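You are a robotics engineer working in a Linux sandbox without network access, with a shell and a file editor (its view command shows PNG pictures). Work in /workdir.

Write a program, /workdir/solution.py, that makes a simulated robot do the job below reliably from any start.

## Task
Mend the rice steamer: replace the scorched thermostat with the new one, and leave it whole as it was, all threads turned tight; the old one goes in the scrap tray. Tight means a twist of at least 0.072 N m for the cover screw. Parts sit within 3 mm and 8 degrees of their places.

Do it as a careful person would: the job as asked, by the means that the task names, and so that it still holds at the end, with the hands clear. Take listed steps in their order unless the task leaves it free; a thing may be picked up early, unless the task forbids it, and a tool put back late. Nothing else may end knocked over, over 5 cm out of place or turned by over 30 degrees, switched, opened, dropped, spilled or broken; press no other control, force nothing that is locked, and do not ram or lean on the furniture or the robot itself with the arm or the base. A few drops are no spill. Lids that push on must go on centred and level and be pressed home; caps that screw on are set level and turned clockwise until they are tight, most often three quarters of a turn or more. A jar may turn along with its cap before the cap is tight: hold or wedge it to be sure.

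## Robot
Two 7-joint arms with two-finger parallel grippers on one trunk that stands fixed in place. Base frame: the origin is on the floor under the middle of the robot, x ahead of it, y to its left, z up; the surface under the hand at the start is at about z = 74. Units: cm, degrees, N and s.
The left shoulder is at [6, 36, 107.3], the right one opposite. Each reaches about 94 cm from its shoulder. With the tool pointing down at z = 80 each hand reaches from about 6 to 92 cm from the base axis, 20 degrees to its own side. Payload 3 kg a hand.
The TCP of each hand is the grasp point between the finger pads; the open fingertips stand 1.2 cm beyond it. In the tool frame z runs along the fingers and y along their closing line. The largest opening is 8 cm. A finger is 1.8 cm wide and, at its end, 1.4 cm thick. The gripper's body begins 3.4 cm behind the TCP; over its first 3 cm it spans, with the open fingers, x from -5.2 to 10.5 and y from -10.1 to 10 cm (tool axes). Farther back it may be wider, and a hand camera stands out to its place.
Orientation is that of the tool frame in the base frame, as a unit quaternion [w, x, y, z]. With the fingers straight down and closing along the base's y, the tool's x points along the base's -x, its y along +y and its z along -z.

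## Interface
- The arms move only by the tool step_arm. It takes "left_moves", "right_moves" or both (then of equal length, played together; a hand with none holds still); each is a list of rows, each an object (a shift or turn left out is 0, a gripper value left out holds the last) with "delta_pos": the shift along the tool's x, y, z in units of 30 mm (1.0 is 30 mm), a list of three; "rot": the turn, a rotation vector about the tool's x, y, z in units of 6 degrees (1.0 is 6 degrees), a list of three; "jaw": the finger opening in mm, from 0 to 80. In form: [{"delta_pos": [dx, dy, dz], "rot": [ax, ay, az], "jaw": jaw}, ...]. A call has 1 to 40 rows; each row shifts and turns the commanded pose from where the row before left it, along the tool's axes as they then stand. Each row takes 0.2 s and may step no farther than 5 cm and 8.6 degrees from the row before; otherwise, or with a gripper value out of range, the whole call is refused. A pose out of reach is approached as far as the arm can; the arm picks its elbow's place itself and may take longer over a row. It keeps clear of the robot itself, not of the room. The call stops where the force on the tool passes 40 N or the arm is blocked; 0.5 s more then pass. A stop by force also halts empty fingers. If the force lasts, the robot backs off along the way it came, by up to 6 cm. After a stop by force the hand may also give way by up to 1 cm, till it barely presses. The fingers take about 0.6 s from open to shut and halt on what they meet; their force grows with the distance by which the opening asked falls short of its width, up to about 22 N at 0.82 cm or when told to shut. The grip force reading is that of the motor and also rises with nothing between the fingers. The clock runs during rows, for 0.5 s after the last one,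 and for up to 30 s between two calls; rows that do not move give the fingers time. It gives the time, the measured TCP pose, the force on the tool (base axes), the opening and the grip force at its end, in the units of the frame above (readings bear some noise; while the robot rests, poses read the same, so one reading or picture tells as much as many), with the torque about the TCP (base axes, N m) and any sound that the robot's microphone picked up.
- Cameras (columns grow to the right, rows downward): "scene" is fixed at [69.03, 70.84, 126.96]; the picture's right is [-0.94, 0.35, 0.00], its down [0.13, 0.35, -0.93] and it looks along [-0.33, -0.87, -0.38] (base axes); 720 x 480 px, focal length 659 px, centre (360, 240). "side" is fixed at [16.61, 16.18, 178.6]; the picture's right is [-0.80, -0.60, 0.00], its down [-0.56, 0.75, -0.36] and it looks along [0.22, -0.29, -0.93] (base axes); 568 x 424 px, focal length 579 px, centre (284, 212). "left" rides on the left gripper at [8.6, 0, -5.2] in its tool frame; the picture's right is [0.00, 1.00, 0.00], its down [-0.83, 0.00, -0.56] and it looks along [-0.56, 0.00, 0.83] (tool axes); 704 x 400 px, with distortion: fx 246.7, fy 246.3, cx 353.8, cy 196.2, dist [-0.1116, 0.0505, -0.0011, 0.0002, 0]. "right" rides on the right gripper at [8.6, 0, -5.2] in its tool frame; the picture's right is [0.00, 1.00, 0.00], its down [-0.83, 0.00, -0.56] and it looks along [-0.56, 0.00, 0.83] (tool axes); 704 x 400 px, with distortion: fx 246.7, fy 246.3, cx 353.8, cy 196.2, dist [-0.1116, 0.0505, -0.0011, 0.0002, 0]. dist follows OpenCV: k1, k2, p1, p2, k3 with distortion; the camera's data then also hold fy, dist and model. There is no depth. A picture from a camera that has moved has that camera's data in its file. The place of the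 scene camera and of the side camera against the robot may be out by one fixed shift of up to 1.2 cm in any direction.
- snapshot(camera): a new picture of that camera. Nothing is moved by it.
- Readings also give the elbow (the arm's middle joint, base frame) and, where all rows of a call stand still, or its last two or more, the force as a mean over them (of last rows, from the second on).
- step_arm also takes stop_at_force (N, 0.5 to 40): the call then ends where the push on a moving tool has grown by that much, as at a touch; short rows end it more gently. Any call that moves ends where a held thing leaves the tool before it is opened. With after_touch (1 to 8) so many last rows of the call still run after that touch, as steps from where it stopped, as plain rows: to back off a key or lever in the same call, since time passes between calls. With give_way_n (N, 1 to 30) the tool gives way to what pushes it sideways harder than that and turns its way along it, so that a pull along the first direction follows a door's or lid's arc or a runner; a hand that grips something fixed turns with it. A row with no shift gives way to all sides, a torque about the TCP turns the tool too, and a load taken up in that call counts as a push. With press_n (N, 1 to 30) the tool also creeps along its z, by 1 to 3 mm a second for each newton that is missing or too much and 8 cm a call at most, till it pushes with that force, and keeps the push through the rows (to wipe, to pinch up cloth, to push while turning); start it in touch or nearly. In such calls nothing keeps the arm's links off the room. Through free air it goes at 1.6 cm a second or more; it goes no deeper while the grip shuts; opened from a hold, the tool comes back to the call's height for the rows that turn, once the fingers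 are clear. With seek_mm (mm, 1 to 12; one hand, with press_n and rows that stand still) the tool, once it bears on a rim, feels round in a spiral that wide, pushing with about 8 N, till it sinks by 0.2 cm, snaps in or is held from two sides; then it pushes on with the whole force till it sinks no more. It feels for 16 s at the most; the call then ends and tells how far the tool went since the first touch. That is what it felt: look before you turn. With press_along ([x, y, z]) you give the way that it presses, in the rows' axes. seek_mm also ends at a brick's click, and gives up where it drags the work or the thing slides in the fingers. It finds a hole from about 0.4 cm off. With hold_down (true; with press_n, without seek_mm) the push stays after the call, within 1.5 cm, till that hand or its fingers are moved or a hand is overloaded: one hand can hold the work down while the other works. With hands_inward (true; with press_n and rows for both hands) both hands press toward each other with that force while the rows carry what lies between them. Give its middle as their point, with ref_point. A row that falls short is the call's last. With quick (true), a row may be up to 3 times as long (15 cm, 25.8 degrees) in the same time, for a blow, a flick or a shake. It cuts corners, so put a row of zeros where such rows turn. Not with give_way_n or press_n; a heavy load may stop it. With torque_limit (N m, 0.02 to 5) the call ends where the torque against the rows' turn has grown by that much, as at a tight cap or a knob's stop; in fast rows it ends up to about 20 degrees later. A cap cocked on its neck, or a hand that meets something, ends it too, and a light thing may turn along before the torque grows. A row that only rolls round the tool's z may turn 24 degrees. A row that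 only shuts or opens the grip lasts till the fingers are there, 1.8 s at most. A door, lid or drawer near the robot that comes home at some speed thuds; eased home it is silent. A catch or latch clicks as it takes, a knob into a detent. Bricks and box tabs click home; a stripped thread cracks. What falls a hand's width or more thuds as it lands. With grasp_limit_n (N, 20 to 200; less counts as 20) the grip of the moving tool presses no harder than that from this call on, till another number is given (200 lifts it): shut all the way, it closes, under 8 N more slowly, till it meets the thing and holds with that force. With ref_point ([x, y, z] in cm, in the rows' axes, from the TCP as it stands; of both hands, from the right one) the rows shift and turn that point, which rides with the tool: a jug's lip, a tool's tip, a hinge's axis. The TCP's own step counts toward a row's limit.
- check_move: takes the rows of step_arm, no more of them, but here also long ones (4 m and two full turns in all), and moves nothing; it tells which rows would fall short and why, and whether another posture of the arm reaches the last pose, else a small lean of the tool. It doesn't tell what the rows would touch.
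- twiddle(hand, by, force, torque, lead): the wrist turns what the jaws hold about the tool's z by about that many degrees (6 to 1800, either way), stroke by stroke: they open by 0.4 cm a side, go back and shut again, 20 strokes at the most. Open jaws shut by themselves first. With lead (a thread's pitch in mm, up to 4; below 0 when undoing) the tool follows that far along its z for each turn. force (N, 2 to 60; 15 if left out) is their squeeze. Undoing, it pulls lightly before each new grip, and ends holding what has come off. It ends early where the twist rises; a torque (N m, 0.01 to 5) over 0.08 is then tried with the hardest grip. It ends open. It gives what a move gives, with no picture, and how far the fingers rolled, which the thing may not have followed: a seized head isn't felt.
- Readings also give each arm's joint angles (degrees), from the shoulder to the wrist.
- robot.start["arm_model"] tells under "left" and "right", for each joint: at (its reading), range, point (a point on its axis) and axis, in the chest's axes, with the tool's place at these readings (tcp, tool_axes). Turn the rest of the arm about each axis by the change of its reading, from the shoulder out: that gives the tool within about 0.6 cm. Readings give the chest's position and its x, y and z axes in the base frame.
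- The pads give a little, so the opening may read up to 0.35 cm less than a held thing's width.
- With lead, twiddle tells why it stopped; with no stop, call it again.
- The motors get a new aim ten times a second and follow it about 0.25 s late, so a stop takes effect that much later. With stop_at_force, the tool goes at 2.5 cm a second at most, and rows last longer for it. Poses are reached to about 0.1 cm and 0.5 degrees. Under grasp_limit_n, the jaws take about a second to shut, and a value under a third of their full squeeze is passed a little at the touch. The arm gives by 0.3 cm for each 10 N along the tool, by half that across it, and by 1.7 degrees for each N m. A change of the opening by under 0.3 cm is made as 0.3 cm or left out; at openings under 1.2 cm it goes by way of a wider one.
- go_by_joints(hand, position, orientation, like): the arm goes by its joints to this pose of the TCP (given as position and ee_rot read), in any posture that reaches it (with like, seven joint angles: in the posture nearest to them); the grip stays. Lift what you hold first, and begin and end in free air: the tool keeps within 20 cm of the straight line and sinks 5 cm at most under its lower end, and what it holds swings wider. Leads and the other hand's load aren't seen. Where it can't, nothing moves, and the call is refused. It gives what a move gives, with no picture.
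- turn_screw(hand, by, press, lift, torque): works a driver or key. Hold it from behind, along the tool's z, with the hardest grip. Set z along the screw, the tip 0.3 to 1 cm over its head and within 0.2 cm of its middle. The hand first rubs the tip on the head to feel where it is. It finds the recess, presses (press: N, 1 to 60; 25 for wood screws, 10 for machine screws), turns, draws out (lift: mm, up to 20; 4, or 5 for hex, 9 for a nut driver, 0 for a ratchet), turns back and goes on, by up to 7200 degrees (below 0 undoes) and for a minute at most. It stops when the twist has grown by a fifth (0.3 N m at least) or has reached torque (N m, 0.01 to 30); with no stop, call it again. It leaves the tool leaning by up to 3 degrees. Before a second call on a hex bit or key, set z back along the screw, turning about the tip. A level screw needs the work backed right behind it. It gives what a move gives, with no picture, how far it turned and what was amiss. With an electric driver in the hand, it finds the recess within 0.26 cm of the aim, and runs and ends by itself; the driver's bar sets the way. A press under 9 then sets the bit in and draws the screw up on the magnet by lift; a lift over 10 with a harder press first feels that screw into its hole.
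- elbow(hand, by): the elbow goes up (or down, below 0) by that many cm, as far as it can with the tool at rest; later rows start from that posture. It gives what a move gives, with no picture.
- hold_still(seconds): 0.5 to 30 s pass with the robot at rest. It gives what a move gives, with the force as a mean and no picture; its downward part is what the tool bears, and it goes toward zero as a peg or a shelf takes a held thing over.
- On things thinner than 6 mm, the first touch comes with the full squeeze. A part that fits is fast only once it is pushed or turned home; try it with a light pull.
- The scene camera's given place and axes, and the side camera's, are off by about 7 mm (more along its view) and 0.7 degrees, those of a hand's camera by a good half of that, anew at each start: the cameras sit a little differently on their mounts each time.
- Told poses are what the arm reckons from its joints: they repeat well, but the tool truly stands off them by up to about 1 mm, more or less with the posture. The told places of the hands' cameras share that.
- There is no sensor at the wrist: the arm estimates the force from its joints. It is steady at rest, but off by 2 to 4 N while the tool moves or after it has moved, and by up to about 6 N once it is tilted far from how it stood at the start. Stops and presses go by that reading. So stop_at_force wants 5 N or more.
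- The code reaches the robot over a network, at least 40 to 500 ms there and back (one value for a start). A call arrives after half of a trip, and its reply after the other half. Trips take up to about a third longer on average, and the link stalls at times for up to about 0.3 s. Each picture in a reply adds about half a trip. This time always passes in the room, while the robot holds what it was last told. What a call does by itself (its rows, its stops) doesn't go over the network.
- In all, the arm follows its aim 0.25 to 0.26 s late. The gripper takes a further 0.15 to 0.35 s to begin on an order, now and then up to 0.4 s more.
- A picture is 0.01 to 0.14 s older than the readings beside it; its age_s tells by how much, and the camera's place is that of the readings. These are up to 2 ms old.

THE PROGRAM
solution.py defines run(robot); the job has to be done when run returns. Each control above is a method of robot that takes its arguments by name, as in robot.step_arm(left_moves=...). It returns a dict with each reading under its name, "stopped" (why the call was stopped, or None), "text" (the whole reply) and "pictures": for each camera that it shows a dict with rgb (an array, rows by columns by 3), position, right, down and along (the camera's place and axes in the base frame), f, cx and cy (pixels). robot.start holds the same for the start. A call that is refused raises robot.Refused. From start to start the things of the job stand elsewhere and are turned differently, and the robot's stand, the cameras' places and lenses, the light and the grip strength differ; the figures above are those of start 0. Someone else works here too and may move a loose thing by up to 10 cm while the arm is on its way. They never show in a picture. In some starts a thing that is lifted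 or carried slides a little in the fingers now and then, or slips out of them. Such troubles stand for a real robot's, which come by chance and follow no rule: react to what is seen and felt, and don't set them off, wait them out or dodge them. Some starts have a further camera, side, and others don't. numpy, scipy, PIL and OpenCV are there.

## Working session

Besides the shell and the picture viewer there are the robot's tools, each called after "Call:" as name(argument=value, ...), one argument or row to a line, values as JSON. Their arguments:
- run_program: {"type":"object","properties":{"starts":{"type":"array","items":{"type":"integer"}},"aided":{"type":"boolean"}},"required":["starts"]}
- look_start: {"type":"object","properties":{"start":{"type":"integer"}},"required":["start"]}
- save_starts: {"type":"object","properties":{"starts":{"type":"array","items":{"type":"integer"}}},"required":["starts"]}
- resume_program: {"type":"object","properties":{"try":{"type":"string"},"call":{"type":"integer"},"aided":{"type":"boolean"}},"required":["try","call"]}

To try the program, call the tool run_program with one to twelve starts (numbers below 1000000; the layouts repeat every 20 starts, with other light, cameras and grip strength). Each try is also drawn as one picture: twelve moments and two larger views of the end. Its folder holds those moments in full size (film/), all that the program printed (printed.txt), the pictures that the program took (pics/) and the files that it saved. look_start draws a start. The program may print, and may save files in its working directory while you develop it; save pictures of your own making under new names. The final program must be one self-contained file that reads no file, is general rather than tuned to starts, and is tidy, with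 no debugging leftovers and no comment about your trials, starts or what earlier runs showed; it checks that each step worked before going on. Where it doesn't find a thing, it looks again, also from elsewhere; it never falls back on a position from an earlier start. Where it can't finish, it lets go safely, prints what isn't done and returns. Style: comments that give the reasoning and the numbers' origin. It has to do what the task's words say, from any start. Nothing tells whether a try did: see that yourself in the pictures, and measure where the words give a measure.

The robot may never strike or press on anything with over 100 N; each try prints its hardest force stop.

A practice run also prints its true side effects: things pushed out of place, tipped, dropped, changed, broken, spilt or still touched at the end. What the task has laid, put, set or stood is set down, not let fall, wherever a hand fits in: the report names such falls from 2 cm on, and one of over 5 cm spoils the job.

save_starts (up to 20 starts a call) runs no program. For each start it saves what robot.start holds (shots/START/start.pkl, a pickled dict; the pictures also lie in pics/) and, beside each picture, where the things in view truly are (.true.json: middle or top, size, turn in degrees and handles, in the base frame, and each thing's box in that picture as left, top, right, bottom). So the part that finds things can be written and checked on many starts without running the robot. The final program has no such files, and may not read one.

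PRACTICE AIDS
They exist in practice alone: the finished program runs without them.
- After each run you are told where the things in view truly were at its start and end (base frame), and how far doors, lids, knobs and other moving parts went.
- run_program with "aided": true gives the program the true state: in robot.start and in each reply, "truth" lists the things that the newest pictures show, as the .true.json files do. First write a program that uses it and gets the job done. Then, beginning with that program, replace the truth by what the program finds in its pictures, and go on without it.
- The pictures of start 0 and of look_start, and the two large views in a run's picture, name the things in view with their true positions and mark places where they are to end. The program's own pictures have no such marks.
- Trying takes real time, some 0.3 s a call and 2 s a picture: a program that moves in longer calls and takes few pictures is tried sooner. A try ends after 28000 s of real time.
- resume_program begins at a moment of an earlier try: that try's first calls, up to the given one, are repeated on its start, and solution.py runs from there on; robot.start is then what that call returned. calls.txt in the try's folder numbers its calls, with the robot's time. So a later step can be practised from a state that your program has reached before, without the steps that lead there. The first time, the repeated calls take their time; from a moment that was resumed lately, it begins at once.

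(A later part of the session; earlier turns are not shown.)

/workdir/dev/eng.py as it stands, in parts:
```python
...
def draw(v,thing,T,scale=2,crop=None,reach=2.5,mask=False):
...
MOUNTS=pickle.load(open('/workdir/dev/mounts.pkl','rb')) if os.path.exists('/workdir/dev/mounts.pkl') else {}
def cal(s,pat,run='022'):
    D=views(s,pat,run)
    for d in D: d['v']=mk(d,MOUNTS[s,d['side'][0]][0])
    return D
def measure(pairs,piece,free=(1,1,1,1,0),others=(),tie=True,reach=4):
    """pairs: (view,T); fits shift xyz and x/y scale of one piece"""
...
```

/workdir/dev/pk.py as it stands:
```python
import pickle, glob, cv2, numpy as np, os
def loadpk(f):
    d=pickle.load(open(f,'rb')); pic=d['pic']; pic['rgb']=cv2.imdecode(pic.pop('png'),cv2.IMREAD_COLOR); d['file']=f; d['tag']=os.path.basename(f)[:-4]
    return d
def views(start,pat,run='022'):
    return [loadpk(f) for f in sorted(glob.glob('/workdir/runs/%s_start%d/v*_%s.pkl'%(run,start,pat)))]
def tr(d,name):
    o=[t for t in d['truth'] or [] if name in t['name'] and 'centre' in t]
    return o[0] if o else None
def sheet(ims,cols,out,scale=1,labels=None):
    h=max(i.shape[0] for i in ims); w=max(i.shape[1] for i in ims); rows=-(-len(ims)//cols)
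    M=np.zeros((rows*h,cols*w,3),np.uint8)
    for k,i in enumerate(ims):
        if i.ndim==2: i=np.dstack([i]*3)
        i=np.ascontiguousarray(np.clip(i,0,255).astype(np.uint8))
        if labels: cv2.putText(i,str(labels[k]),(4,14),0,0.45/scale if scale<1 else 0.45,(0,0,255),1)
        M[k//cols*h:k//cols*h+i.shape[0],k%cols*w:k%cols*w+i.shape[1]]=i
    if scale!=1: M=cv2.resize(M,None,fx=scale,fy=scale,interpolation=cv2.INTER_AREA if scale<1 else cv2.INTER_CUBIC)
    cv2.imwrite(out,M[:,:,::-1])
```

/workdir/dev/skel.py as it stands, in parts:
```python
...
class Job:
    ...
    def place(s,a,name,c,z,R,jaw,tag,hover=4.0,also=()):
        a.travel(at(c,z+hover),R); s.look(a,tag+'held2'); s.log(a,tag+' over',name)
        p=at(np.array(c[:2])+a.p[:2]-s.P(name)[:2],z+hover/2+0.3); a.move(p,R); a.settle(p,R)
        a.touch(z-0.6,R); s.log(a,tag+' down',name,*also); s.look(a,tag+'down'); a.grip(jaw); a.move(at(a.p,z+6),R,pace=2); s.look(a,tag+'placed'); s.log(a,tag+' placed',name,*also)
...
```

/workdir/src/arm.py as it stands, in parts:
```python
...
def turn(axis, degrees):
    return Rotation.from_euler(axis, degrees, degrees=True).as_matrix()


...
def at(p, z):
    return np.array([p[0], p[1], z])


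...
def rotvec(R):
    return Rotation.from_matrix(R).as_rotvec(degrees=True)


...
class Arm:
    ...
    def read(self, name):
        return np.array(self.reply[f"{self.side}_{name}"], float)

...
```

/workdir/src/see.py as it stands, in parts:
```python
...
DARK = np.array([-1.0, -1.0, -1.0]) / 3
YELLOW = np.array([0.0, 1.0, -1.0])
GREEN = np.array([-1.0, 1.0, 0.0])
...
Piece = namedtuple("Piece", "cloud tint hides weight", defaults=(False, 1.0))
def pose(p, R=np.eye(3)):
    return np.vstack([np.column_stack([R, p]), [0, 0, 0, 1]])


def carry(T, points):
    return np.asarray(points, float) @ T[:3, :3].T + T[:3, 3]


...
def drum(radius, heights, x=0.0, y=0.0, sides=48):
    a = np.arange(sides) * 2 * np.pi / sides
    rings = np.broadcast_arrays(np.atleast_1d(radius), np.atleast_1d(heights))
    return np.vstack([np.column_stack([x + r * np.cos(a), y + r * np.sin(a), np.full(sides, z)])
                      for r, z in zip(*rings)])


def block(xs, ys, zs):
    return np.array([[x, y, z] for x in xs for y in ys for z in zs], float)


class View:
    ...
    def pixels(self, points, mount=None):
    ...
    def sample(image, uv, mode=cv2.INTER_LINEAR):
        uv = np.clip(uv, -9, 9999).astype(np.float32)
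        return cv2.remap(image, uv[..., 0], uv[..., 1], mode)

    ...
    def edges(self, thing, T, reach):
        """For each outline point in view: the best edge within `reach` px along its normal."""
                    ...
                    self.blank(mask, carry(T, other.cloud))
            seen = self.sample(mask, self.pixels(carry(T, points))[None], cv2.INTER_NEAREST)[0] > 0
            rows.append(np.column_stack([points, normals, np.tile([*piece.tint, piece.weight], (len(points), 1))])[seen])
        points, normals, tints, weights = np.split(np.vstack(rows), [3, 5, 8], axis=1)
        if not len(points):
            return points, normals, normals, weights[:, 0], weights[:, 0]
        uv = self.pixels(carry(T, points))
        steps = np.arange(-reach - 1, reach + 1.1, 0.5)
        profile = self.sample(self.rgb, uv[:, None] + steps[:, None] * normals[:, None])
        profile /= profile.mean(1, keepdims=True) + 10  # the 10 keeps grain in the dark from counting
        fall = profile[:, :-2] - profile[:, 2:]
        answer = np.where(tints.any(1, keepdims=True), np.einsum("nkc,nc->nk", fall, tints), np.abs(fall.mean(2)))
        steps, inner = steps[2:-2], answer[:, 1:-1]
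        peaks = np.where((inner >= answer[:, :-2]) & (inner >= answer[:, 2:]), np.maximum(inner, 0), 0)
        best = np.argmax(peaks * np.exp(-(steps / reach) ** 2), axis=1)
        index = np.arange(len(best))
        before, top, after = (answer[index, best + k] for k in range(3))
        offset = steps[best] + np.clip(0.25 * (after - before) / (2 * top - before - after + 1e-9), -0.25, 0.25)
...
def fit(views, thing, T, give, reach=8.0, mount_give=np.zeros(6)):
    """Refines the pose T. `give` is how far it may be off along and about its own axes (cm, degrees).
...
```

View /workdir/pics/a.png

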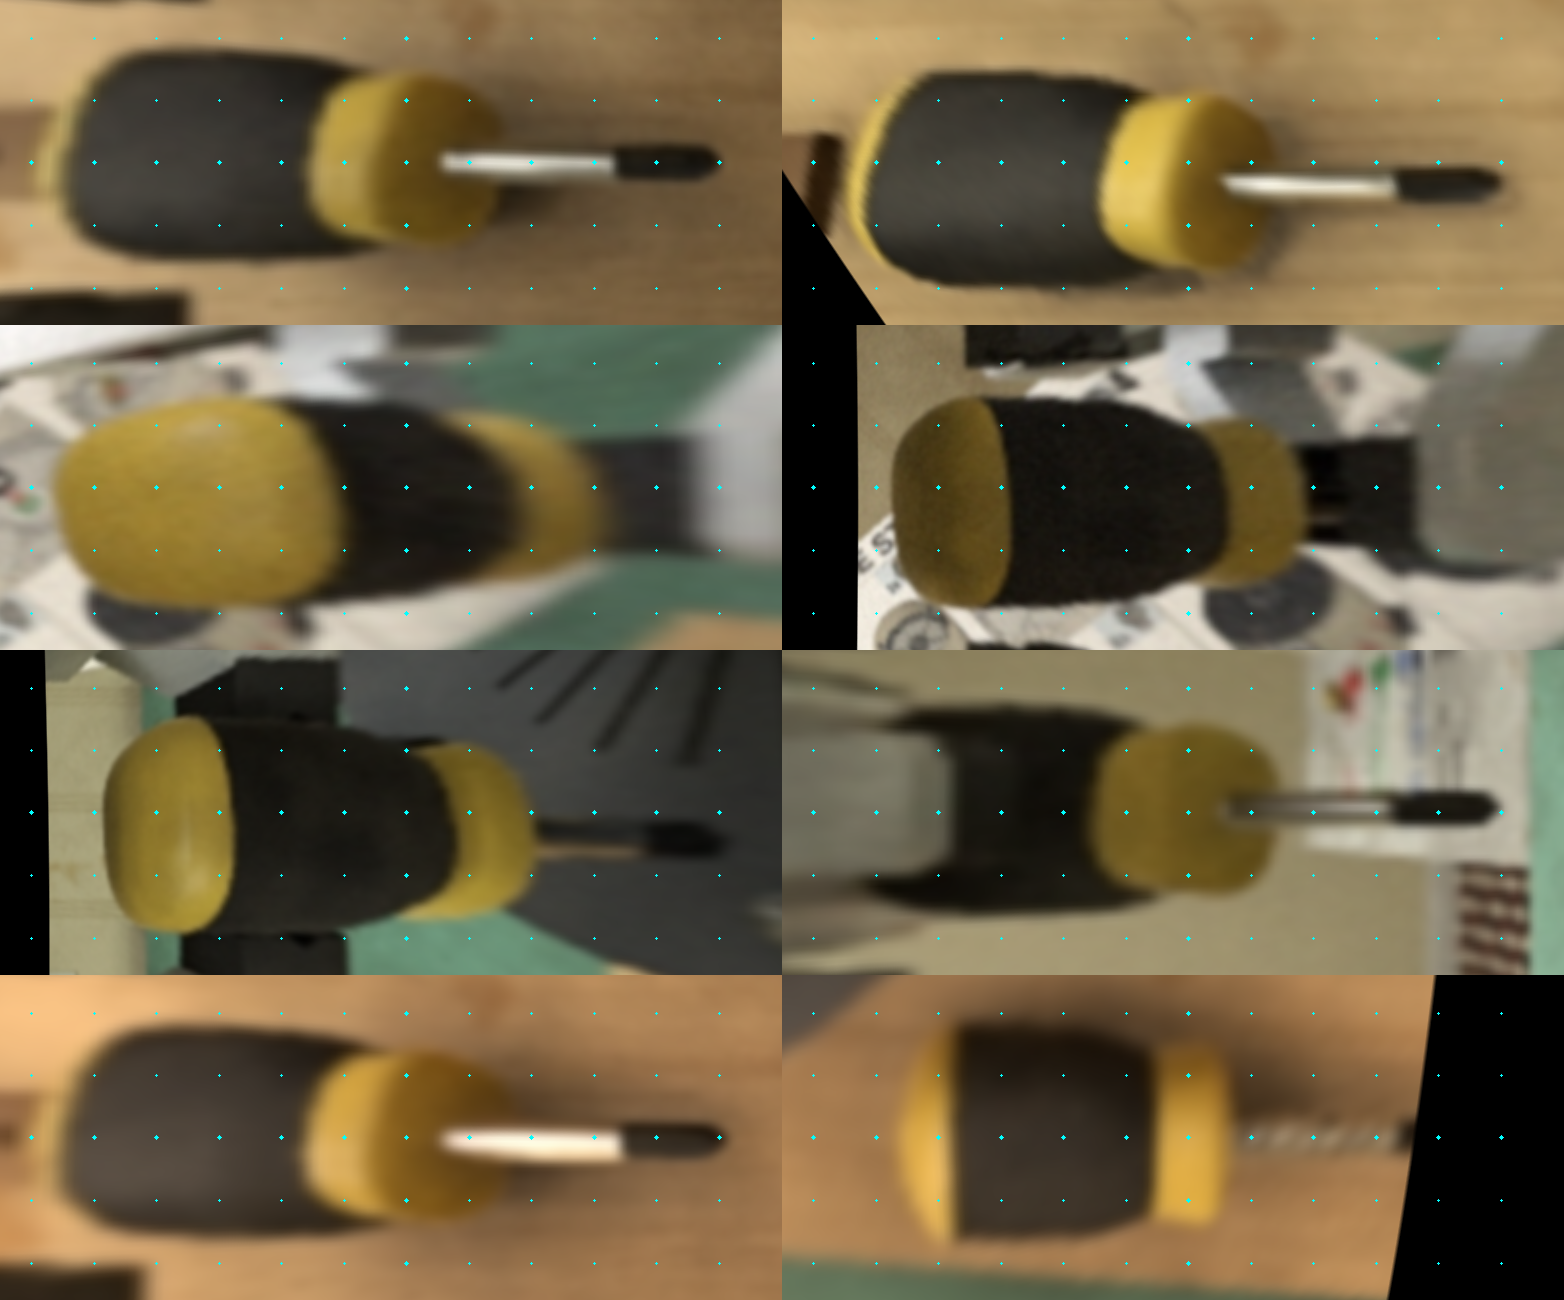

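```bash
cd /workdir && for s in 1 3 4 6 7 8 9 18; do echo "== $s"; python3 - <<E
import re
o=''
for l in open('runs/022_start$s/printed.txt'):
    m=re.match(r'\s+(\d+) (-?[\d.]+) \[([^\]]*)\] (-?[\d.]+)',l)
    if m: o+=' %s/%d%s'%(m.group(2),float(m.group(4)),'S' if 'stop' in l else '')
    elif 'screw done' in l: print(o); o=''
E
done; grep -A12 "cover touch" runs/022_start4/printed.txt | head -24 | cut -c1-200
```

```text
== 1
 0.13/82 0.19/-6 0.27/-98 0.28/89 0.33/-8 0.39/179 0.45/82 0.51/-8 0.52/-98
 0.13/156 0.21/67 0.25/-20 0.29/-113 0.36/161 0.43/70 0.5/-20 0.51/-111 0.5/159
 0.12/70 0.07/-103 0.0/79S 0.02/-4S -0.05/112 -0.11/-71 -0.13/108 -0.16/-71 -0.22/131S
 0.53/155 0.52/155 0.51/155 0.52/155 0.51/155 0.49/155 0.49/155 0.48/155 0.48/155 0.46/155 0.47/155 0.46/155 0.46/155 0.45/155
== 3
 0.1/77 0.16/-97 0.2/167 0.24/77 0.3/-13 0.35/173 0.4/81 0.47/-13 0.49/174
 0.1/63 0.15/-23 0.16/159 0.22/-22 0.25/160 0.25/-22 0.31/158 0.36/63 0.39/-110
== 4
 0.17/176 0.23/93 0.29/4 0.34/-87 0.38/-176 0.46/93 0.53/3 0.51/-87 0.54/-180
 0.14/161 0.19/75 0.26/-12 0.3/-102 0.36/168 0.44/72 0.5/-16 0.5/-106 0.25/-63
 -5.9/179 -3.64/178S
 -2.19/-106 -0.64/-106S -14.9/-91 -16.32/-91S -19.39/-91 -20.8/-91 -20.33/-91S -20.7/-91S -20.52/-91 -20.62/-91 -20.63/-91 -20.59/-91S -20.52/-91S -19.21/-91
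== 6
 0.11/82 0.17/-94 0.2/87 0.23/-93 0.27/88 0.32/-4 0.36/177 0.42/-1 0.44/179
 0.12/158 0.15/-14 0.2/-111 0.26/75 0.32/-20 0.37/165 0.39/-14 0.41/165 0.46/-15
== 7
 0.14/87 0.2/-2 0.25/-92 0.32/178 0.36/90 0.45/-2 0.48/-93 0.53/94 0.52/4
 0.12/161 0.19/72 0.25/-14 0.3/-106 0.38/164 0.46/72 0.5/-18 0.5/166 0.51/74
 0.5/165 0.43/-104 0.37/75 0.32/171 0.25/-98 0.19/-8 0.12/79 0.09/-104 0.07/166S
 0.46/-122 0.42/56 0.39/-122 0.31/-30 0.28/62 0.2/151 0.15/-116 0.07/-27 0.08/-144S
== 8
 0.11/86 0.17/-1 0.24/-94 0.27/92 0.33/-1 0.33/-178 0.38/87 0.45/-87 0.46/176
 0.03/69 0.08/-104 0.13/159 0.15/-14 0.21/-111 0.24/76 0.28/-105 0.29/73 0.33/-22
== 9
 0.16/84 0.2/-3 0.24/-94 0.31/176 0.37/89 0.41/0 0.47/-94 0.52/175 0.52/85
 0.13/157 0.17/72 0.24/-20 0.31/-111 0.36/164 0.42/73 0.46/-22 0.5/-110 0.48/164
 0.45/-108 0.41/-15 0.36/77 0.28/167 0.21/-101 0.15/-10 0.09/75 0.03/-114S
 0.4/-117 0.33/-27 0.27/63 0.21/153 0.15/-117 0.09/-26 0.0/64 -0.02/-48S
== 18
 0.12/171 0.19/85 0.25/-8 0.29/-95 0.35/176 0.43/84 0.46/-3 0.48/-93 0.49/176
 0.08/157 0.16/69 0.2/-23 0.26/-112 0.33/156 0.38/69 0.41/-24 0.42/-111 0.45/156
 0.48/-21 0.4/70 0.34/165 0.28/-110 0.22/-19 0.15/74 0.12/35S 0.12/-137S 0.07/-37S
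 0.43/-83 0.33/8 0.32/-58S 0.25/28 0.17/121 0.19/116S 0.11/-154 0.04/-59 0.02/-66S -0.06/26 -0.08/-75S
  82 l cover touch [57.88 19.62 97.41] F [ 0.7 -1.7 -2.8] Tz 0.15 o 3.08 41.6 | stubby s [58.1, 19.2, 94.9] y-91.0 t83 rel[-0.22 -0.41  2.51] | stopped in row 13 (left hand): the force on the tool cha
    0 0.17 [57.8, 21.1, 90.0] 176.0 [-4.3 -0.7  7.5] 96.9 
    1 0.23 [57.8, 21.1, 90.0] 93.0 [-0.5  0.7  9.6] 97.0 
    2 0.29 [57.8, 21.1, 90.1] 4.0 [-1.7 -0.8  7.6] 96.3 
    3 0.34 [57.8, 21.1, 90.1] -87.0 [-5.9  1.   7.3] 97.2 
    4 0.38 [57.8, 21.1, 90.2] -176.0 [-0.7  1.  10.3] 96.6 
    5 0.46 [57.8, 21.1, 90.3] 93.0 [-0.8 -0.3  6.9] 96.5 
    6 0.53 [57.8, 21.1, 90.3] 3.0 [-1.   2.1  8.6] 96.0 
    7 0.51 [57.9, 21.1, 90.3] -87.0 [-0.7 -1.3  9. ] 96.1 
    8 0.54 [57.9, 21.1, 90.3] -180.0 [ 1.4 -1.2  6.7] 96.0 
 170 l screw done [57.78 21.17 98.84] F [ 0.2 -0.9 -0.8] Tz -0.05 o 3.08 42.0 | cover sc [57.9, 21.1, 90.3] y-179.0 t0 rel[ 0.07 -0.13  8.54] ; cover sc [57.8, 5.9, 89.9] y-90.0 t0 rel[15.05 -2.75  8.
    0 0.14 [57.8, 5.9, 89.9] 161.0 [-3.8 -0.1 10.1] 96.2 
    1 0.19 [57.8, 5.9, 90.0] 75.0 [-2.5  1.5  7.3] 96.3 
--
 524 l cover touch [51.09 13.49 96.08] F [-0.1  0.3 -1.1] Tz 0.19 o 0.0 32.4 |  | 
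    0 -5.9 [48.0, 15.2, 88.0] 179.0 [ 1.5  2.2 -1.2] -182.4 
    1 -3.64 [48.0, 15.7, 88.5] 178.0 [ 0.5  0.9 -2.5] 49.8 stopped in row 4 (left hand): the torque grew by the amount 
    slow [(0.11, 178.0), (0.22, 178.0), (0.19, 179.0), (0.14, 179.0), (0.16, 179.0), (0.19, 179.0), (0.27, 178.0), (0.28, 178.0), (0.36, 177.0)] -6.32
 556 l screw done [48.02 15.6  90.85] F [ 2.4 -0.3 -3.2] Tz -0.05 o 0.0 32.4 | cover sc [48.2, 15.6, 88.3] y178.0 t26 rel[-0.17  0.07  2.55] ; cover sc [53.0, 2.3, 93.9] y-89.0 t26 rel[ -9.47 -10.58  
    0 -2.19 [52.6, 1.1, 89.9] -106.0 [-0.8 -0.4 -1.8] -179.3 
    1 -0.64 [52.6, 1.1, 90.0] -106.0 [-0.1 -1.1 -3.5] 72.8 stopped in row 3 (left hand): the torque grew by the amount 
    slow [(0.19, -106.0), (0.18, -106.0), (0.19, -106.0), (0.13, -109.0), (0.09, -115.0), (0.18, -120.0), (0.16, -125.0), (0.06, -130.0), (0.21, -135.0), (0.24, -140.0), (0.14, -145.0), (0.13, -150.0)
    2 -14.9 [77.0, -11.7, 74.4] -91.0 [-1.5 -0.5 -2.7] 55.9 
    3 -16.32 [77.0, -11.7, 74.4] -91.0 [-0.1 -2.1 -2.3] 66.5 stopped in row 4 (left hand): the torque grew by the amount 
```

```bash
cd /workdir && for s in 1 2 5 7 9 14 18; do echo "== $s"; python3 - <<E
import re
for l in open('runs/022_start$s/printed.txt'):
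    if 'slow' in l:
        a=eval(l[l.index('['):l.rindex(']')+1]); print(' ',' '.join('%.2f'%t for t,_ in a),'| yaw',a[0][1],a[-1][1],'z',l.split()[-1])
print('  still Tz:',' '.join(re.search(r'Tz (\S+)',l).group(1) for l in open('runs/022_start$s/printed.txt') if re.search(r' l (cover touch|screw done|drv)',l)), 'grip',[re.search(r' o (\S+ \S+)',l).group(1) for l in open('runs/022_start$s/printed.txt') if 'screw done' in l])
E
done; grep -l -i "hold_still\|tz" runs/01[6-9]*/printed.txt runs/02[01]*/printed.txt
```

```text
== 1
  0.09 0.15 0.16 0.17 0.13 0.26 0.21 0.18 0.19 0.27 0.16 0.26 0.30 0.29 | yaw 80.0 17.0 z 0.0
  0.02 -0.05 0.28 0.27 0.29 0.04 -0.04 -0.02 0.14 0.08 0.06 0.08 0.03 0.03 | yaw -4.0 -65.0 z -0.04
  -0.05 0.20 0.31 0.33 0.37 | yaw 131.0 116.0 z -0.2
  still Tz: 0.05 0.05 0.12 0.02 0.04 0.09 0.19 0.19 0.13 -0.08 -0.02 0.07 grip ['3.1 33.0', '3.1 33.3', '3.1 32.6', '3.1 32.1']
== 2
  0.03 0.07 0.13 -0.03 -0.01 -0.02 -0.06 -0.06 -0.08 0.01 -0.09 0.04 -0.04 -0.07 | yaw -64.0 -129.0 z 0.04
  0.10 0.12 0.11 0.10 0.23 0.23 0.20 0.22 0.40 | yaw 166.0 126.0 z 0.05
  0.08 0.10 0.39 0.42 0.42 | yaw -74.0 -86.0 z 0.1
  still Tz: 0.03 0.03 0.02 -0.05 -0.04 -0.02 0.18 0.18 0.12 0.05 0.02 -0.16 grip ['3.09 35.0', '3.09 35.7', '3.09 35.8', '3.09 35.3']
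== 5
  0.06 0.38 0.38 0.37 | yaw -62.0 -75.0 z 0.07
  -0.07 0.04 0.14 0.37 0.17 0.11 0.29 0.29 0.47 | yaw 33.0 0.0 z 0.01
  still Tz: -0.18 -0.18 -0.07 -0.05 -0.07 -0.15 -0.13 -0.13 0.05 0.13 -0.11 -0.2 grip ['3.1 28.7', '3.1 28.3', '3.1 29.1', '3.1 29.0']
== 7
  0.21 0.27 0.22 0.28 0.17 0.29 0.34 | yaw 165.0 136.0 z 0.06
  0.05 0.31 0.41 0.45 | yaw -144.0 -155.0 z 0.07
  still Tz: -0.24 -0.24 0.14 0.03 0.06 -0.13 -0.05 -0.05 0.08 -0.02 0.03 -0.19 grip ['3.1 33.8', '3.1 34.0', '3.1 34.4', '3.1 33.8']
== 9
  0.06 0.10 0.15 0.14 0.15 0.22 0.29 0.37 | yaw -115.0 -150.0 z 0.03
  -0.04 0.14 0.23 0.14 0.23 0.34 0.37 | yaw -48.0 -73.0 z -0.01
  still Tz: -0.12 -0.12 -0.01 -0.17 -0.11 -0.14 -0.09 -0.09 -0.1 -0.05 -0.17 -0.15 grip ['3.1 25.2', '3.1 25.0', '3.1 24.9', '3.1 25.2']
== 14
  0.08 -0.02 0.02 0.05 0.30 -0.03 0.07 0.22 -0.01 -0.11 0.03 0.00 0.12 0.22 | yaw 18.0 -47.0 z -0.17
  0.05 -0.05 -0.05 0.13 0.03 0.11 0.04 -0.05 -0.19 0.16 0.02 0.07 0.14 0.13 | yaw 44.0 -21.0 z -0.26
  0.29 0.34 0.62 0.41 | yaw 48.0 34.0 z -0.36
  0.29 0.44 0.43 0.37 | yaw -176.0 169.0 z 0.03
  still Tz: 0.09 0.09 0.06 -0.02 -0.07 -0.03 0.16 0.16 0.04 0.05 0.04 0.1 grip ['3.09 22.9', '3.13 23.2', '3.11 22.7', '3.11 23.1']
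== 18
  0.14 0.07 0.14 0.15 0.13 0.14 0.00 0.09 -0.05 -0.09 0.06 -0.16 -0.19 -0.01 | yaw 31.0 -34.0 z 0.11
  0.17 -0.11 -0.09 -0.08 0.06 0.07 0.14 0.01 0.17 0.17 0.06 0.02 0.05 0.04 | yaw -142.0 153.0 z 0.1
  0.10 0.15 0.33 0.22 0.31 | yaw -37.0 -50.0 z 0.03
  0.09 0.06 0.16 0.12 0.10 0.12 -0.09 -0.06 -0.09 -0.07 -0.06 -0.01 -0.03 -0.05 | yaw -62.0 -127.0 z 0.28
  0.16 0.13 0.09 0.12 0.24 0.22 0.17 0.10 0.14 0.26 0.13 0.15 0.14 0.20 | yaw 111.0 46.0 z 0.17
  0.12 0.06 -0.01 0.03 0.02 0.06 0.03 -0.06 0.01 -0.05 0.09 0.07 0.04 0.04 | yaw -70.0 -135.0 z 0.01
  -0.12 0.02 0.36 0.45 0.52 | yaw -75.0 -88.0 z -0.1
  still Tz: 0.31 0.31 0.23 0.1 0.04 0.03 0.24 0.24 -0.08 -0.02 0.0 0.12 grip ['3.11 25.8', '3.11 26.4', '3.11 26.7', '3.11 26.1']
runs/019_start0/printed.txt
runs/020_start0/printed.txt
runs/021_start0/printed.txt
```

```bash
cd /workdir && cat > src/things.py <<'E'


# ---------------------------------------------------------------- the things
# Sizes in cm, taken off pictures. Each thing has its own axes, with z up as it rests.
def spoke(inner, outer, width, degrees, z=0.0):
    return block((inner, outer), (-width / 2, width / 2), (z,)) @ turn("z", degrees).T


def rounded(half_x, half_y, corner, heights):
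    return np.vstack([drum(corner, heights, x * (half_x - corner), y * (half_y - corner), 16)
                      for x in (-1, 1) for y in (-1, 1)])


def barrel(stations, radii, squareness=2.0):
    """A body along x whose cross-section is a circle, or a rounded square."""
    a = np.arange(32) * np.pi / 16
    section = np.column_stack([np.cos(a), np.sin(a)])
    section /= np.linalg.norm(section, squareness, axis=1, keepdims=True)
    return np.vstack([np.column_stack([np.full(32, x), r * section]) for x, r in zip(stations, radii)])


# Cover: origin in the middle of its top face, screws on y. A half turn leaves it the same.
SCREWS = np.array([[0.0, 7.6, 0.0], [0.0, -7.6, 0.0]])
COVER = [Piece(drum(9.2, (0.0, -0.3), sides=96), DARK),
         Piece(drum(2.05, (0.0, 1.55)), UNSEEN, True),
         *(Piece(spoke(2.9, 5.0, 0.2, a), DARK, False, 0.5) for a in range(0, 360, 15)),
         *(Piece(drum((0.9, 0.8), (0.0, 1.5), s * x, s * y), DARK, True, 0.5)
           for x, y in ((-7.15, 1.95), (-6.1, -4.3)) for s in (1, -1))]

# Open steamer: origin in the middle of its rim, the lever's pivot post toward -x.
STEAMER = [Piece(drum(8.78, 0.0, sides=96), DARK),
           Piece(drum(9.22, 0.0, sides=96), -DARK, False, 0.3),
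           Piece(drum(6.62, -4.1, sides=96), -DARK, False, 0.3),
           *(Piece(drum(0.65, 0.0, x, y), -DARK, False, 3.0) for x, y, _ in SCREWS),
           *(Piece(drum(0.22, 0.0, x, y), DARK, False, 2.0) for x, y, _ in SCREWS),
           *(Piece(drum(0.5, -0.05, -s, s), -DARK, False, 2.0) for s in (5.4, -5.4))]

# Lever: origin in the middle of its underside, the hole for the thermostat's stem toward +x.
LEVER = [Piece(rounded(4.68, 0.9, 0.35, (0.2,)), YELLOW),
         Piece(block((-2.25, 1.4), (-0.27, 0.27), (0.2, 1.2)), UNSEEN, True),
         *(Piece(drum(0.31, 0.2, x), -YELLOW, False, 2.0) for x in (-3.7, 3.3))]

# Thermostats: origin in the middle of the underside. The new one mirrors what is round it,
# but for its flat top, which is greyer than wood, and its green collar.
STEM = Piece(drum(0.28, (2.1, 3.9)), UNSEEN, True)
NEW = [Piece(drum(1.9, 1.65), -YELLOW, False, 0.5), Piece(drum(0.97, 2.1), GREEN), STEM]
OLD = [Piece(drum(1.9, (0.7, 1.65)), DARK), Piece(drum(0.97, (1.65, 2.1)), GREEN, False, 0.5), STEM]

# Driver: origin at the tip, which points along +x.
DRIVER = [Piece(barrel((-9.7, -9.5, -9.1, -8.75), (0.5, 1.05, 1.5, 1.62), 2.8), YELLOW - DARK, True),
          Piece(barrel((-8.75, -7.4, -6.5, -5.55), (1.62, 1.62, 1.53, 1.3), 2.8), DARK, True),
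          Piece(barrel((-5.55, -4.5, -4.35), (1.3, 1.33, 1.2), 2.8), YELLOW - DARK, True),
          Piece(barrel((-4.35, -1.5), (0.28, 0.28)), UNSEEN, True),
          Piece(barrel((-1.5, -0.4, 0.0), (0.28, 0.28, 0.08)), DARK, True, 2.0)]

# Tray: origin in the middle of its underside. Board: origin under the steamer's place.
TRAY = [Piece(rounded(6.5, 5.5, 1.2, (0.0, 2.8)), -GREEN)]
BOARD = [Piece(block((-20.0, 14.0), (-36.0, 36.0), (0.0,)), -GREEN)]
E
cd dev && python3 - <<'E'
from eng import *
def truthpose(d,name):
    t=tr(d,name)
    if t is None: return None
    c=np.array(t['centre']); Z=turn('z',t['yaw']+90)
    if name=='driver': return pose(at(c+Z@[0,-4.95,0],75.95),Z@turn('z',-90)@turn('y',7))
    if name=='scrap tray': return pose(at(c,75.2),turn('z',t['yaw']))
    if name in('new th','scorched'): return pose(c-[0,0,1.95])
    if name=='lever': return pose(c-[0,0,.6],Z)
S=(2,5,7,9,14,18)
def pairs(pats,name,thing,give,ss=S):
    o=[]
    for s in ss:
        for pat in pats:
            for d in cal(s,pat):
                T=truthpose(d,name)
                if T is None or np.linalg.norm(d['p']-T[:3,3])>22: continue
                if name=='new th': T[2,3]=75.2
                T2,q,_=fit([d['v']],thing,T,give,6); o.append((d['v'],T2,q,s,d['tag'],T))
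    return o
P=pairs(['r_newclean','r_springheld2','r_leverplaced','r_leverheld2'],'new th',NEW,[1,1,0,0,0,0])
pp=[p[:2] for p in P]
print('top',measure(pp,NEW[0],(1,1,1,1,0),NEW[2:],reach=3)); print('collar',measure(pp,NEW[1],(1,1,1,1,0),NEW[2:],reach=3))
for p in P: print(p[3],p[4],p[1][:2,3]-p[5][:2,3]-(MOUNTS[p[3],'r'][1][:2,3]-np.array(tr(views(p[3],'r_cal0')[0],'bottom cover')['centre'][:2])),round(p[2],2),end='; ')
ims=[draw(p[0],NEW,p[1],4,(110,110)) for p in P[::2]]
P=pairs(['r_drvlaid','r_driver','r_tray'],'driver',DRIVER,[1,1,0.3,0,3,5])
print()
for p in P: print(p[3],p[4],p[1][:3,3]-p[5][:3,3],rotvec(p[5][:3,:3].T@p[1][:3,:3]),round(p[2],2))
ims=ims[:8]+[draw(p[0],DRIVER,p[1],3,(146,146)) for p in P[:8]]
sheet(ims,4,'../pics/a.png')
E
```

```text
top c [0.14 0.   1.65] half [1.94 1.94 0.  ] q 0.36
collar c [-0.05  0.    2.1 ] half [0.98 0.98 0.  ] q 0.67
2 v054_r_newclean [-0.02 -0.02] 0.44; 2 v055_r_springheld2 [ 0.07 -0.04] 0.47; 2 v050_r_leverplaced [0.16 0.21] 0.35; 2 v048_r_leverheld2 [0.27 0.27] 0.31; 5 v054_r_newclean [-0.09 -0.02] 0.49; 5 v055_r_springheld2 [-0.02 -0.03] 0.41; 5 v050_r_leverplaced [0.15 0.16] 0.51; 5 v048_r_leverheld2 [0.19 0.18] 0.45; 7 v054_r_newclean [-0.04  0.02] 0.45; 7 v055_r_springheld2 [-0.04 -0.01] 0.43; 7 v050_r_leverplaced [0.33 0.13] 0.36; 7 v048_r_leverheld2 [-0.21 -0.36] 0.28; 9 v054_r_newclean [-0.07 -0.01] 0.48; 9 v055_r_springheld2 [-0.06 -0.02] 0.44; 9 v050_r_leverplaced [-0.05  0.01] 0.24; 9 v048_r_leverheld2 [0.24 0.21] 0.29; 14 v054_r_newclean [-0.01  0.  ] 0.42; 14 v055_r_springheld2 [-0.03 -0.  ] 0.39; 14 v050_r_leverplaced [0.24 0.21] 0.43; 14 v048_r_leverheld2 [0.28 0.25] 0.47; 18 v054_r_newclean [-0.08  0.03] 0.4; 18 v055_r_springheld2 [-0.02 -0.01] 0.39; 18 v050_r_leverplaced [0.12 0.11] 0.45; 18 v048_r_leverheld2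 [0.16 0.16] 0.34; 
2 v036_r_drvlaid [ 0.03  0.24 -0.05] [ 0.    0.04 -0.25] 0.56
2 v106_r_drvlaid [0.07 0.17 0.09] [ 0.   -0.78  0.13] 0.55
2 v061_r_tray [-0.13  0.18  0.  ] [ 0.   -1.31 -1.24] 0.58
5 v036_r_drvlaid [-0.18  0.06  0.07] [ 0.   -0.94 -0.68] 0.6
5 v105_r_drvlaid [-0.2   0.05  0.11] [ 0.   -1.   -0.54] 0.53
5 v016_r_driver [-0.18  0.06  0.  ] [-0.   -0.27 -0.46] 0.53
5 v061_r_tray [-0.38 -0.35  0.32] [ 0.   -0.06 -0.51] 0.65
7 v036_r_drvlaid [-0.02  0.24 -0.16] [ 0.    0.33 -1.58] 0.58
7 v105_r_drvlaid [ 0.07  0.17 -0.02] [ 0.   -0.15 -1.25] 0.57
7 v061_r_tray [0. 0. 0.] [0. 0. 0.] 0.0
9 v036_r_drvlaid [ 0.01  0.11 -0.06] [-0.   -0.09 -0.45] 0.57
9 v106_r_drvlaid [ 0.03  0.14 -0.11] [-0.   -0.16 -0.4 ] 0.59
9 v061_r_tray [-0.13 -0.29  0.3 ] [ 0.   -0.25 -0.45] 0.69
14 v036_r_drvlaid [-0.05  0.06  0.02] [-0.   -1.01  1.07] 0.63
14 v104_r_drvlaid [-0.11  0.01  0.02] [ 0.   -0.6   0.22] 0.61
14 v016_r_driver [-0.21  0.17 -0.05] [-0.   -0.17 -0.75] 0.63
14 v061_r_tray [-0.22  0.25 -0.18] [ 0.    0.42 -0.85] 0.73
18 v036_r_drvlaid [ 0.05  0.15 -0.13] [ 0.   -0.12 -0.27] 0.58
18 v106_r_drvlaid [-0.08  0.12 -0.08] [ 0.   -0.58 -0.77] 0.58
18 v016_r_driver [-0.05 -0.02  0.05] [-0.   -1.29 -0.66] 0.62
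18 v061_r_tray [ 0.02 -0.06  0.01] [ 0.   -0.09 -0.05] 0.51
```

View /workdir/pics/a.png

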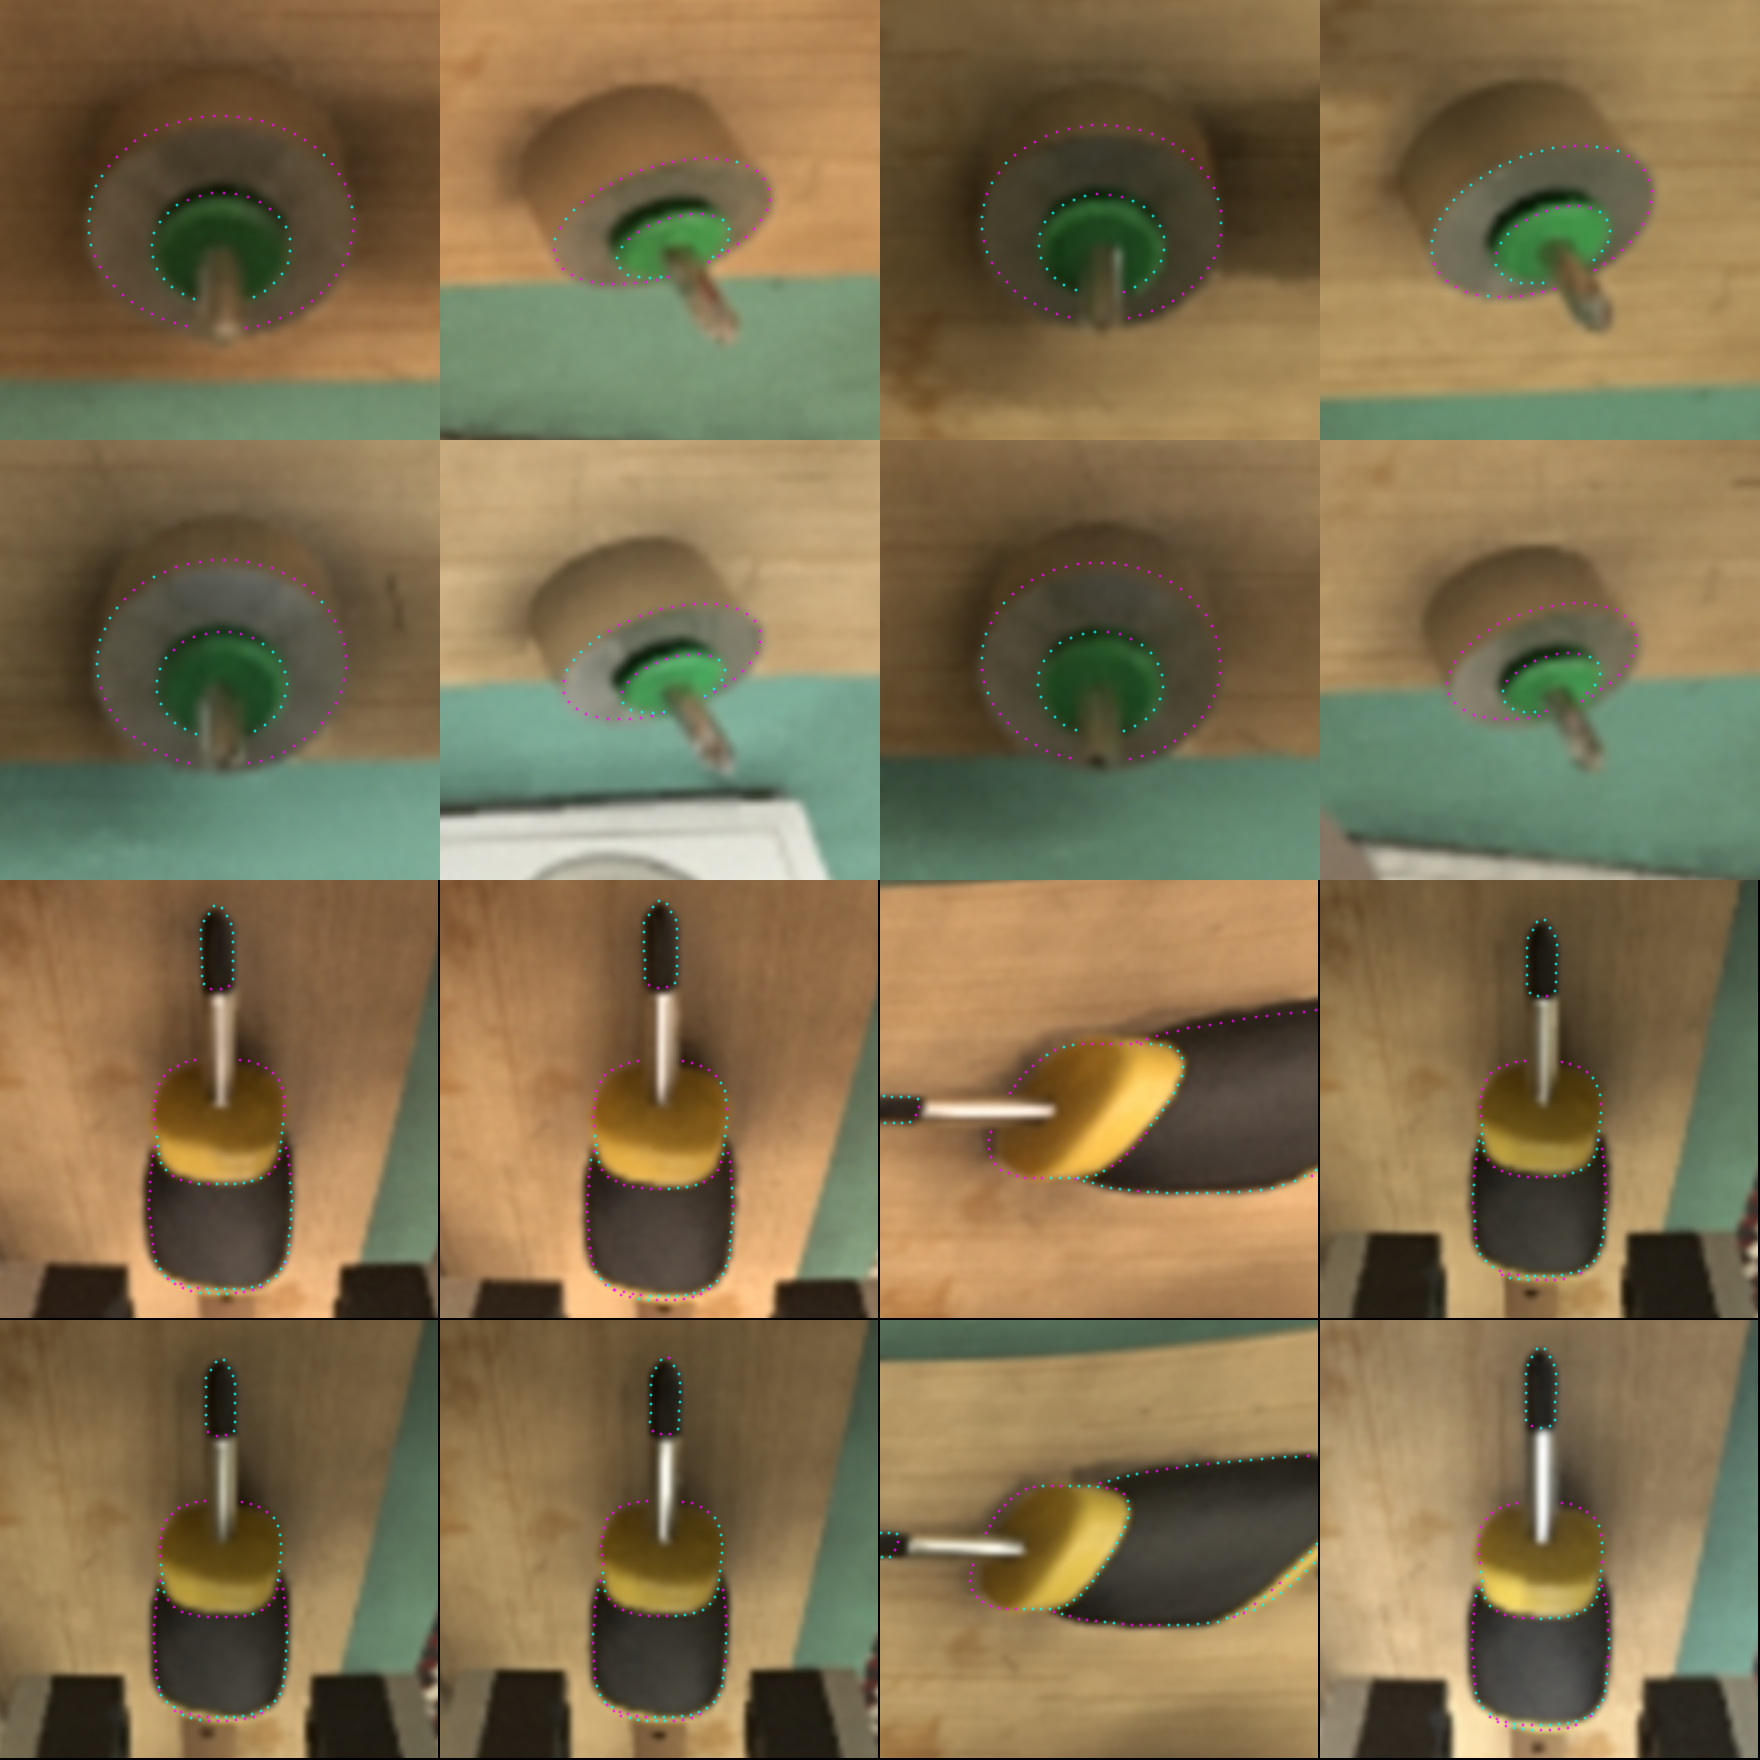

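```bash
cd /workdir && python3 - <<'E'
s=open('src/see.py').read()
s=s.replace("""        profile = self.sample(self.rgb, uv[:, None] + steps[:, None] * normals[:, None])
""","""        across = uv[:, None] + steps[:, None] * normals[:, None]
        profile = sum(self.sample(self.rgb, across + k * normals[:, None, ::-1] * [1, -1]) for k in (-1, 0, 1)) / 3
""")
s=s.replace("YELLOW = np.array([0.0, 1.0, -1.0])","YELLOW = np.array([0.0, 1.5, -1.5])")
open('src/see.py','w').write(s)
E
cat >> dev/eng.py <<'E'
def truthpose(d,name):
    t=tr(d,name)
    if t is None: return None
    c=np.array(t['centre']); Z=turn('z',t['yaw']+90)
    if name=='driver': return pose(at(c+Z@[0,-4.9,0],75.95),Z@turn('z',-90)@turn('y',7))
    if name=='scrap tray': return pose(at(c,75.2),turn('z',t['yaw']))
    if name in('new th','scorched'): return pose(at(c,min((75.2,75.6,85.2,c[2]-1.95),key=lambda z:abs(z-c[2]+1.95)-0.12*(z!=c[2]-1.95))))
    if name=='lever': return pose(c-[0,0,.6],Z)
    if name=='bottom cover': return pose(c-[0,0,.6],Z)
    if name=='upturned': return pose(at(c+Z@[1.05,0,0],89.8),Z)
_off={}
def armoff(s,h):
    if (s,h) not in _off: _off[s,h]=at(MOUNTS[s,h][1][:2,3]-np.array(tr(views(s,h+'_cal0')[0],'bottom cover')['centre'][:2]),0)
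    return _off[s,h]
def score(thing,pairs):
    tot=0;n=0
    for v,T in pairs:
        p,nn,uv,t,w=v.edges(thing,T,3)
        if len(p): tot+=np.sum(t*w*np.exp(-np.sum((v.pixels(carry(T,p))-uv)**2,1)/1.5)); n+=w.sum()
    return tot/n
def tune(make,x,pairs,give=None,steps=(0.1,0.05,0.025),rounds=2):
    x=np.array(x,float); pairs=list(pairs)
    for st in steps:
      for _ in range(rounds):
        if give is not None: pairs=[(v,fit([v],make(x),T,g,3)[0]) for (v,T),g in zip(pairs,give)]
        best=score(make(x),pairs)
        for i in range(len(x)):
            for sg in (1,-1):
                y=x.copy(); y[i]+=sg*st; sc=score(make(y),pairs)
                if sc>best: best,x=sc,y; break
    return x,best,pairs
E
cd dev && time python3 - <<'E'
from eng import *
S=(2,5,7,9,14,18)
pp=[]
for s in S:
    for pat in ['r_newclean','r_springheld2','r_leverplaced','r_leverheld2']:
        for d in cal(s,pat):
            T=truthpose(d,'new th'); T[:3,3]+=armoff(s,'r'); pp.append((d['v'],T))
LEAF=np.array([-1,.5,-.5])
mk1=lambda x:[Piece(drum(x[0],x[1]),-YELLOW*1.3),Piece(drum(x[2],(x[1],x[3])),LEAF,True),Piece(drum(0.28,(2.2,3.9)),None,True)]
print(tune(mk1,[1.9,1.7,0.97,2.2],pp)[:2])
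pp=[];gv=[]
for s in S:
    for pat in ['r_drvlaid','r_tray','l_tip','l_offer*','l_taken']:
        for d in cal(s,pat)[:2 if 'offer' in pat else 1]:
            t=tr(d,'driver')
            if t is None: continue
            if pat[0]=='r': T=truthpose(d,'driver'); g=[1,1,0,0,0,5]
            else:
                a=d['R'][:,2]; T=pose(np.array(t['centre'])+4.9*a,np.column_stack([a,d['R'][:,1],-d['R'][:,0]])); g=[.5,.5,.5,0,2,2]
            T,q,_=fit([d['v']],DRIVER,T,g,8)
            if q>0.3: pp.append((d['v'],T)); gv.append(g)
print(len(pp))
def mk2(x): return [Piece(barrel((x[0],x[0]+.2,x[0]+.55,x[1]),(x[2],x[3],x[4],x[5]),2.8+5*x[15]),YELLOW,True),
          Piece(barrel((x[1],-7.4,-6.5,x[6]),(x[5],x[7],x[8],x[9]),2.8+5*x[15]),DARK,True),
          Piece(barrel((x[6],x[10]-.15,x[10]),(x[9],x[11],x[11]-.12),2.8+5*x[15]),YELLOW,True),
          Piece(barrel((x[10],x[12]),(x[13],x[13])),None,True),
          Piece(barrel((x[12],x[14],0),(x[13],x[13],0.08)),DARK,True,2.)]
x,b,pp=tune(mk2,[-9.7,-8.75,.5,1.05,1.5,1.62,-5.55,1.66,1.55,1.3,-4.35,1.33,-1.55,.28,-.4,0],pp,gv,rounds=1); print(x,b)
sheet([draw(v,mk2(x),T,2,(220,220)) for v,T in pp[:12]],4,'../pics/a.png')
E
```

```text
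(array([1.92, 1.85, 0.97, 2.08]), np.float64(0.6445513658456503))
35
[-9.7  -8.75  0.33  1.05  1.5   1.62 -5.52  1.66  1.57  1.28 -4.45  1.33 -1.57  0.28 -0.43  0.  ] 0.6581504957711435
real	0m18.581s
user	0m18.306s
sys	0m0.201s
```

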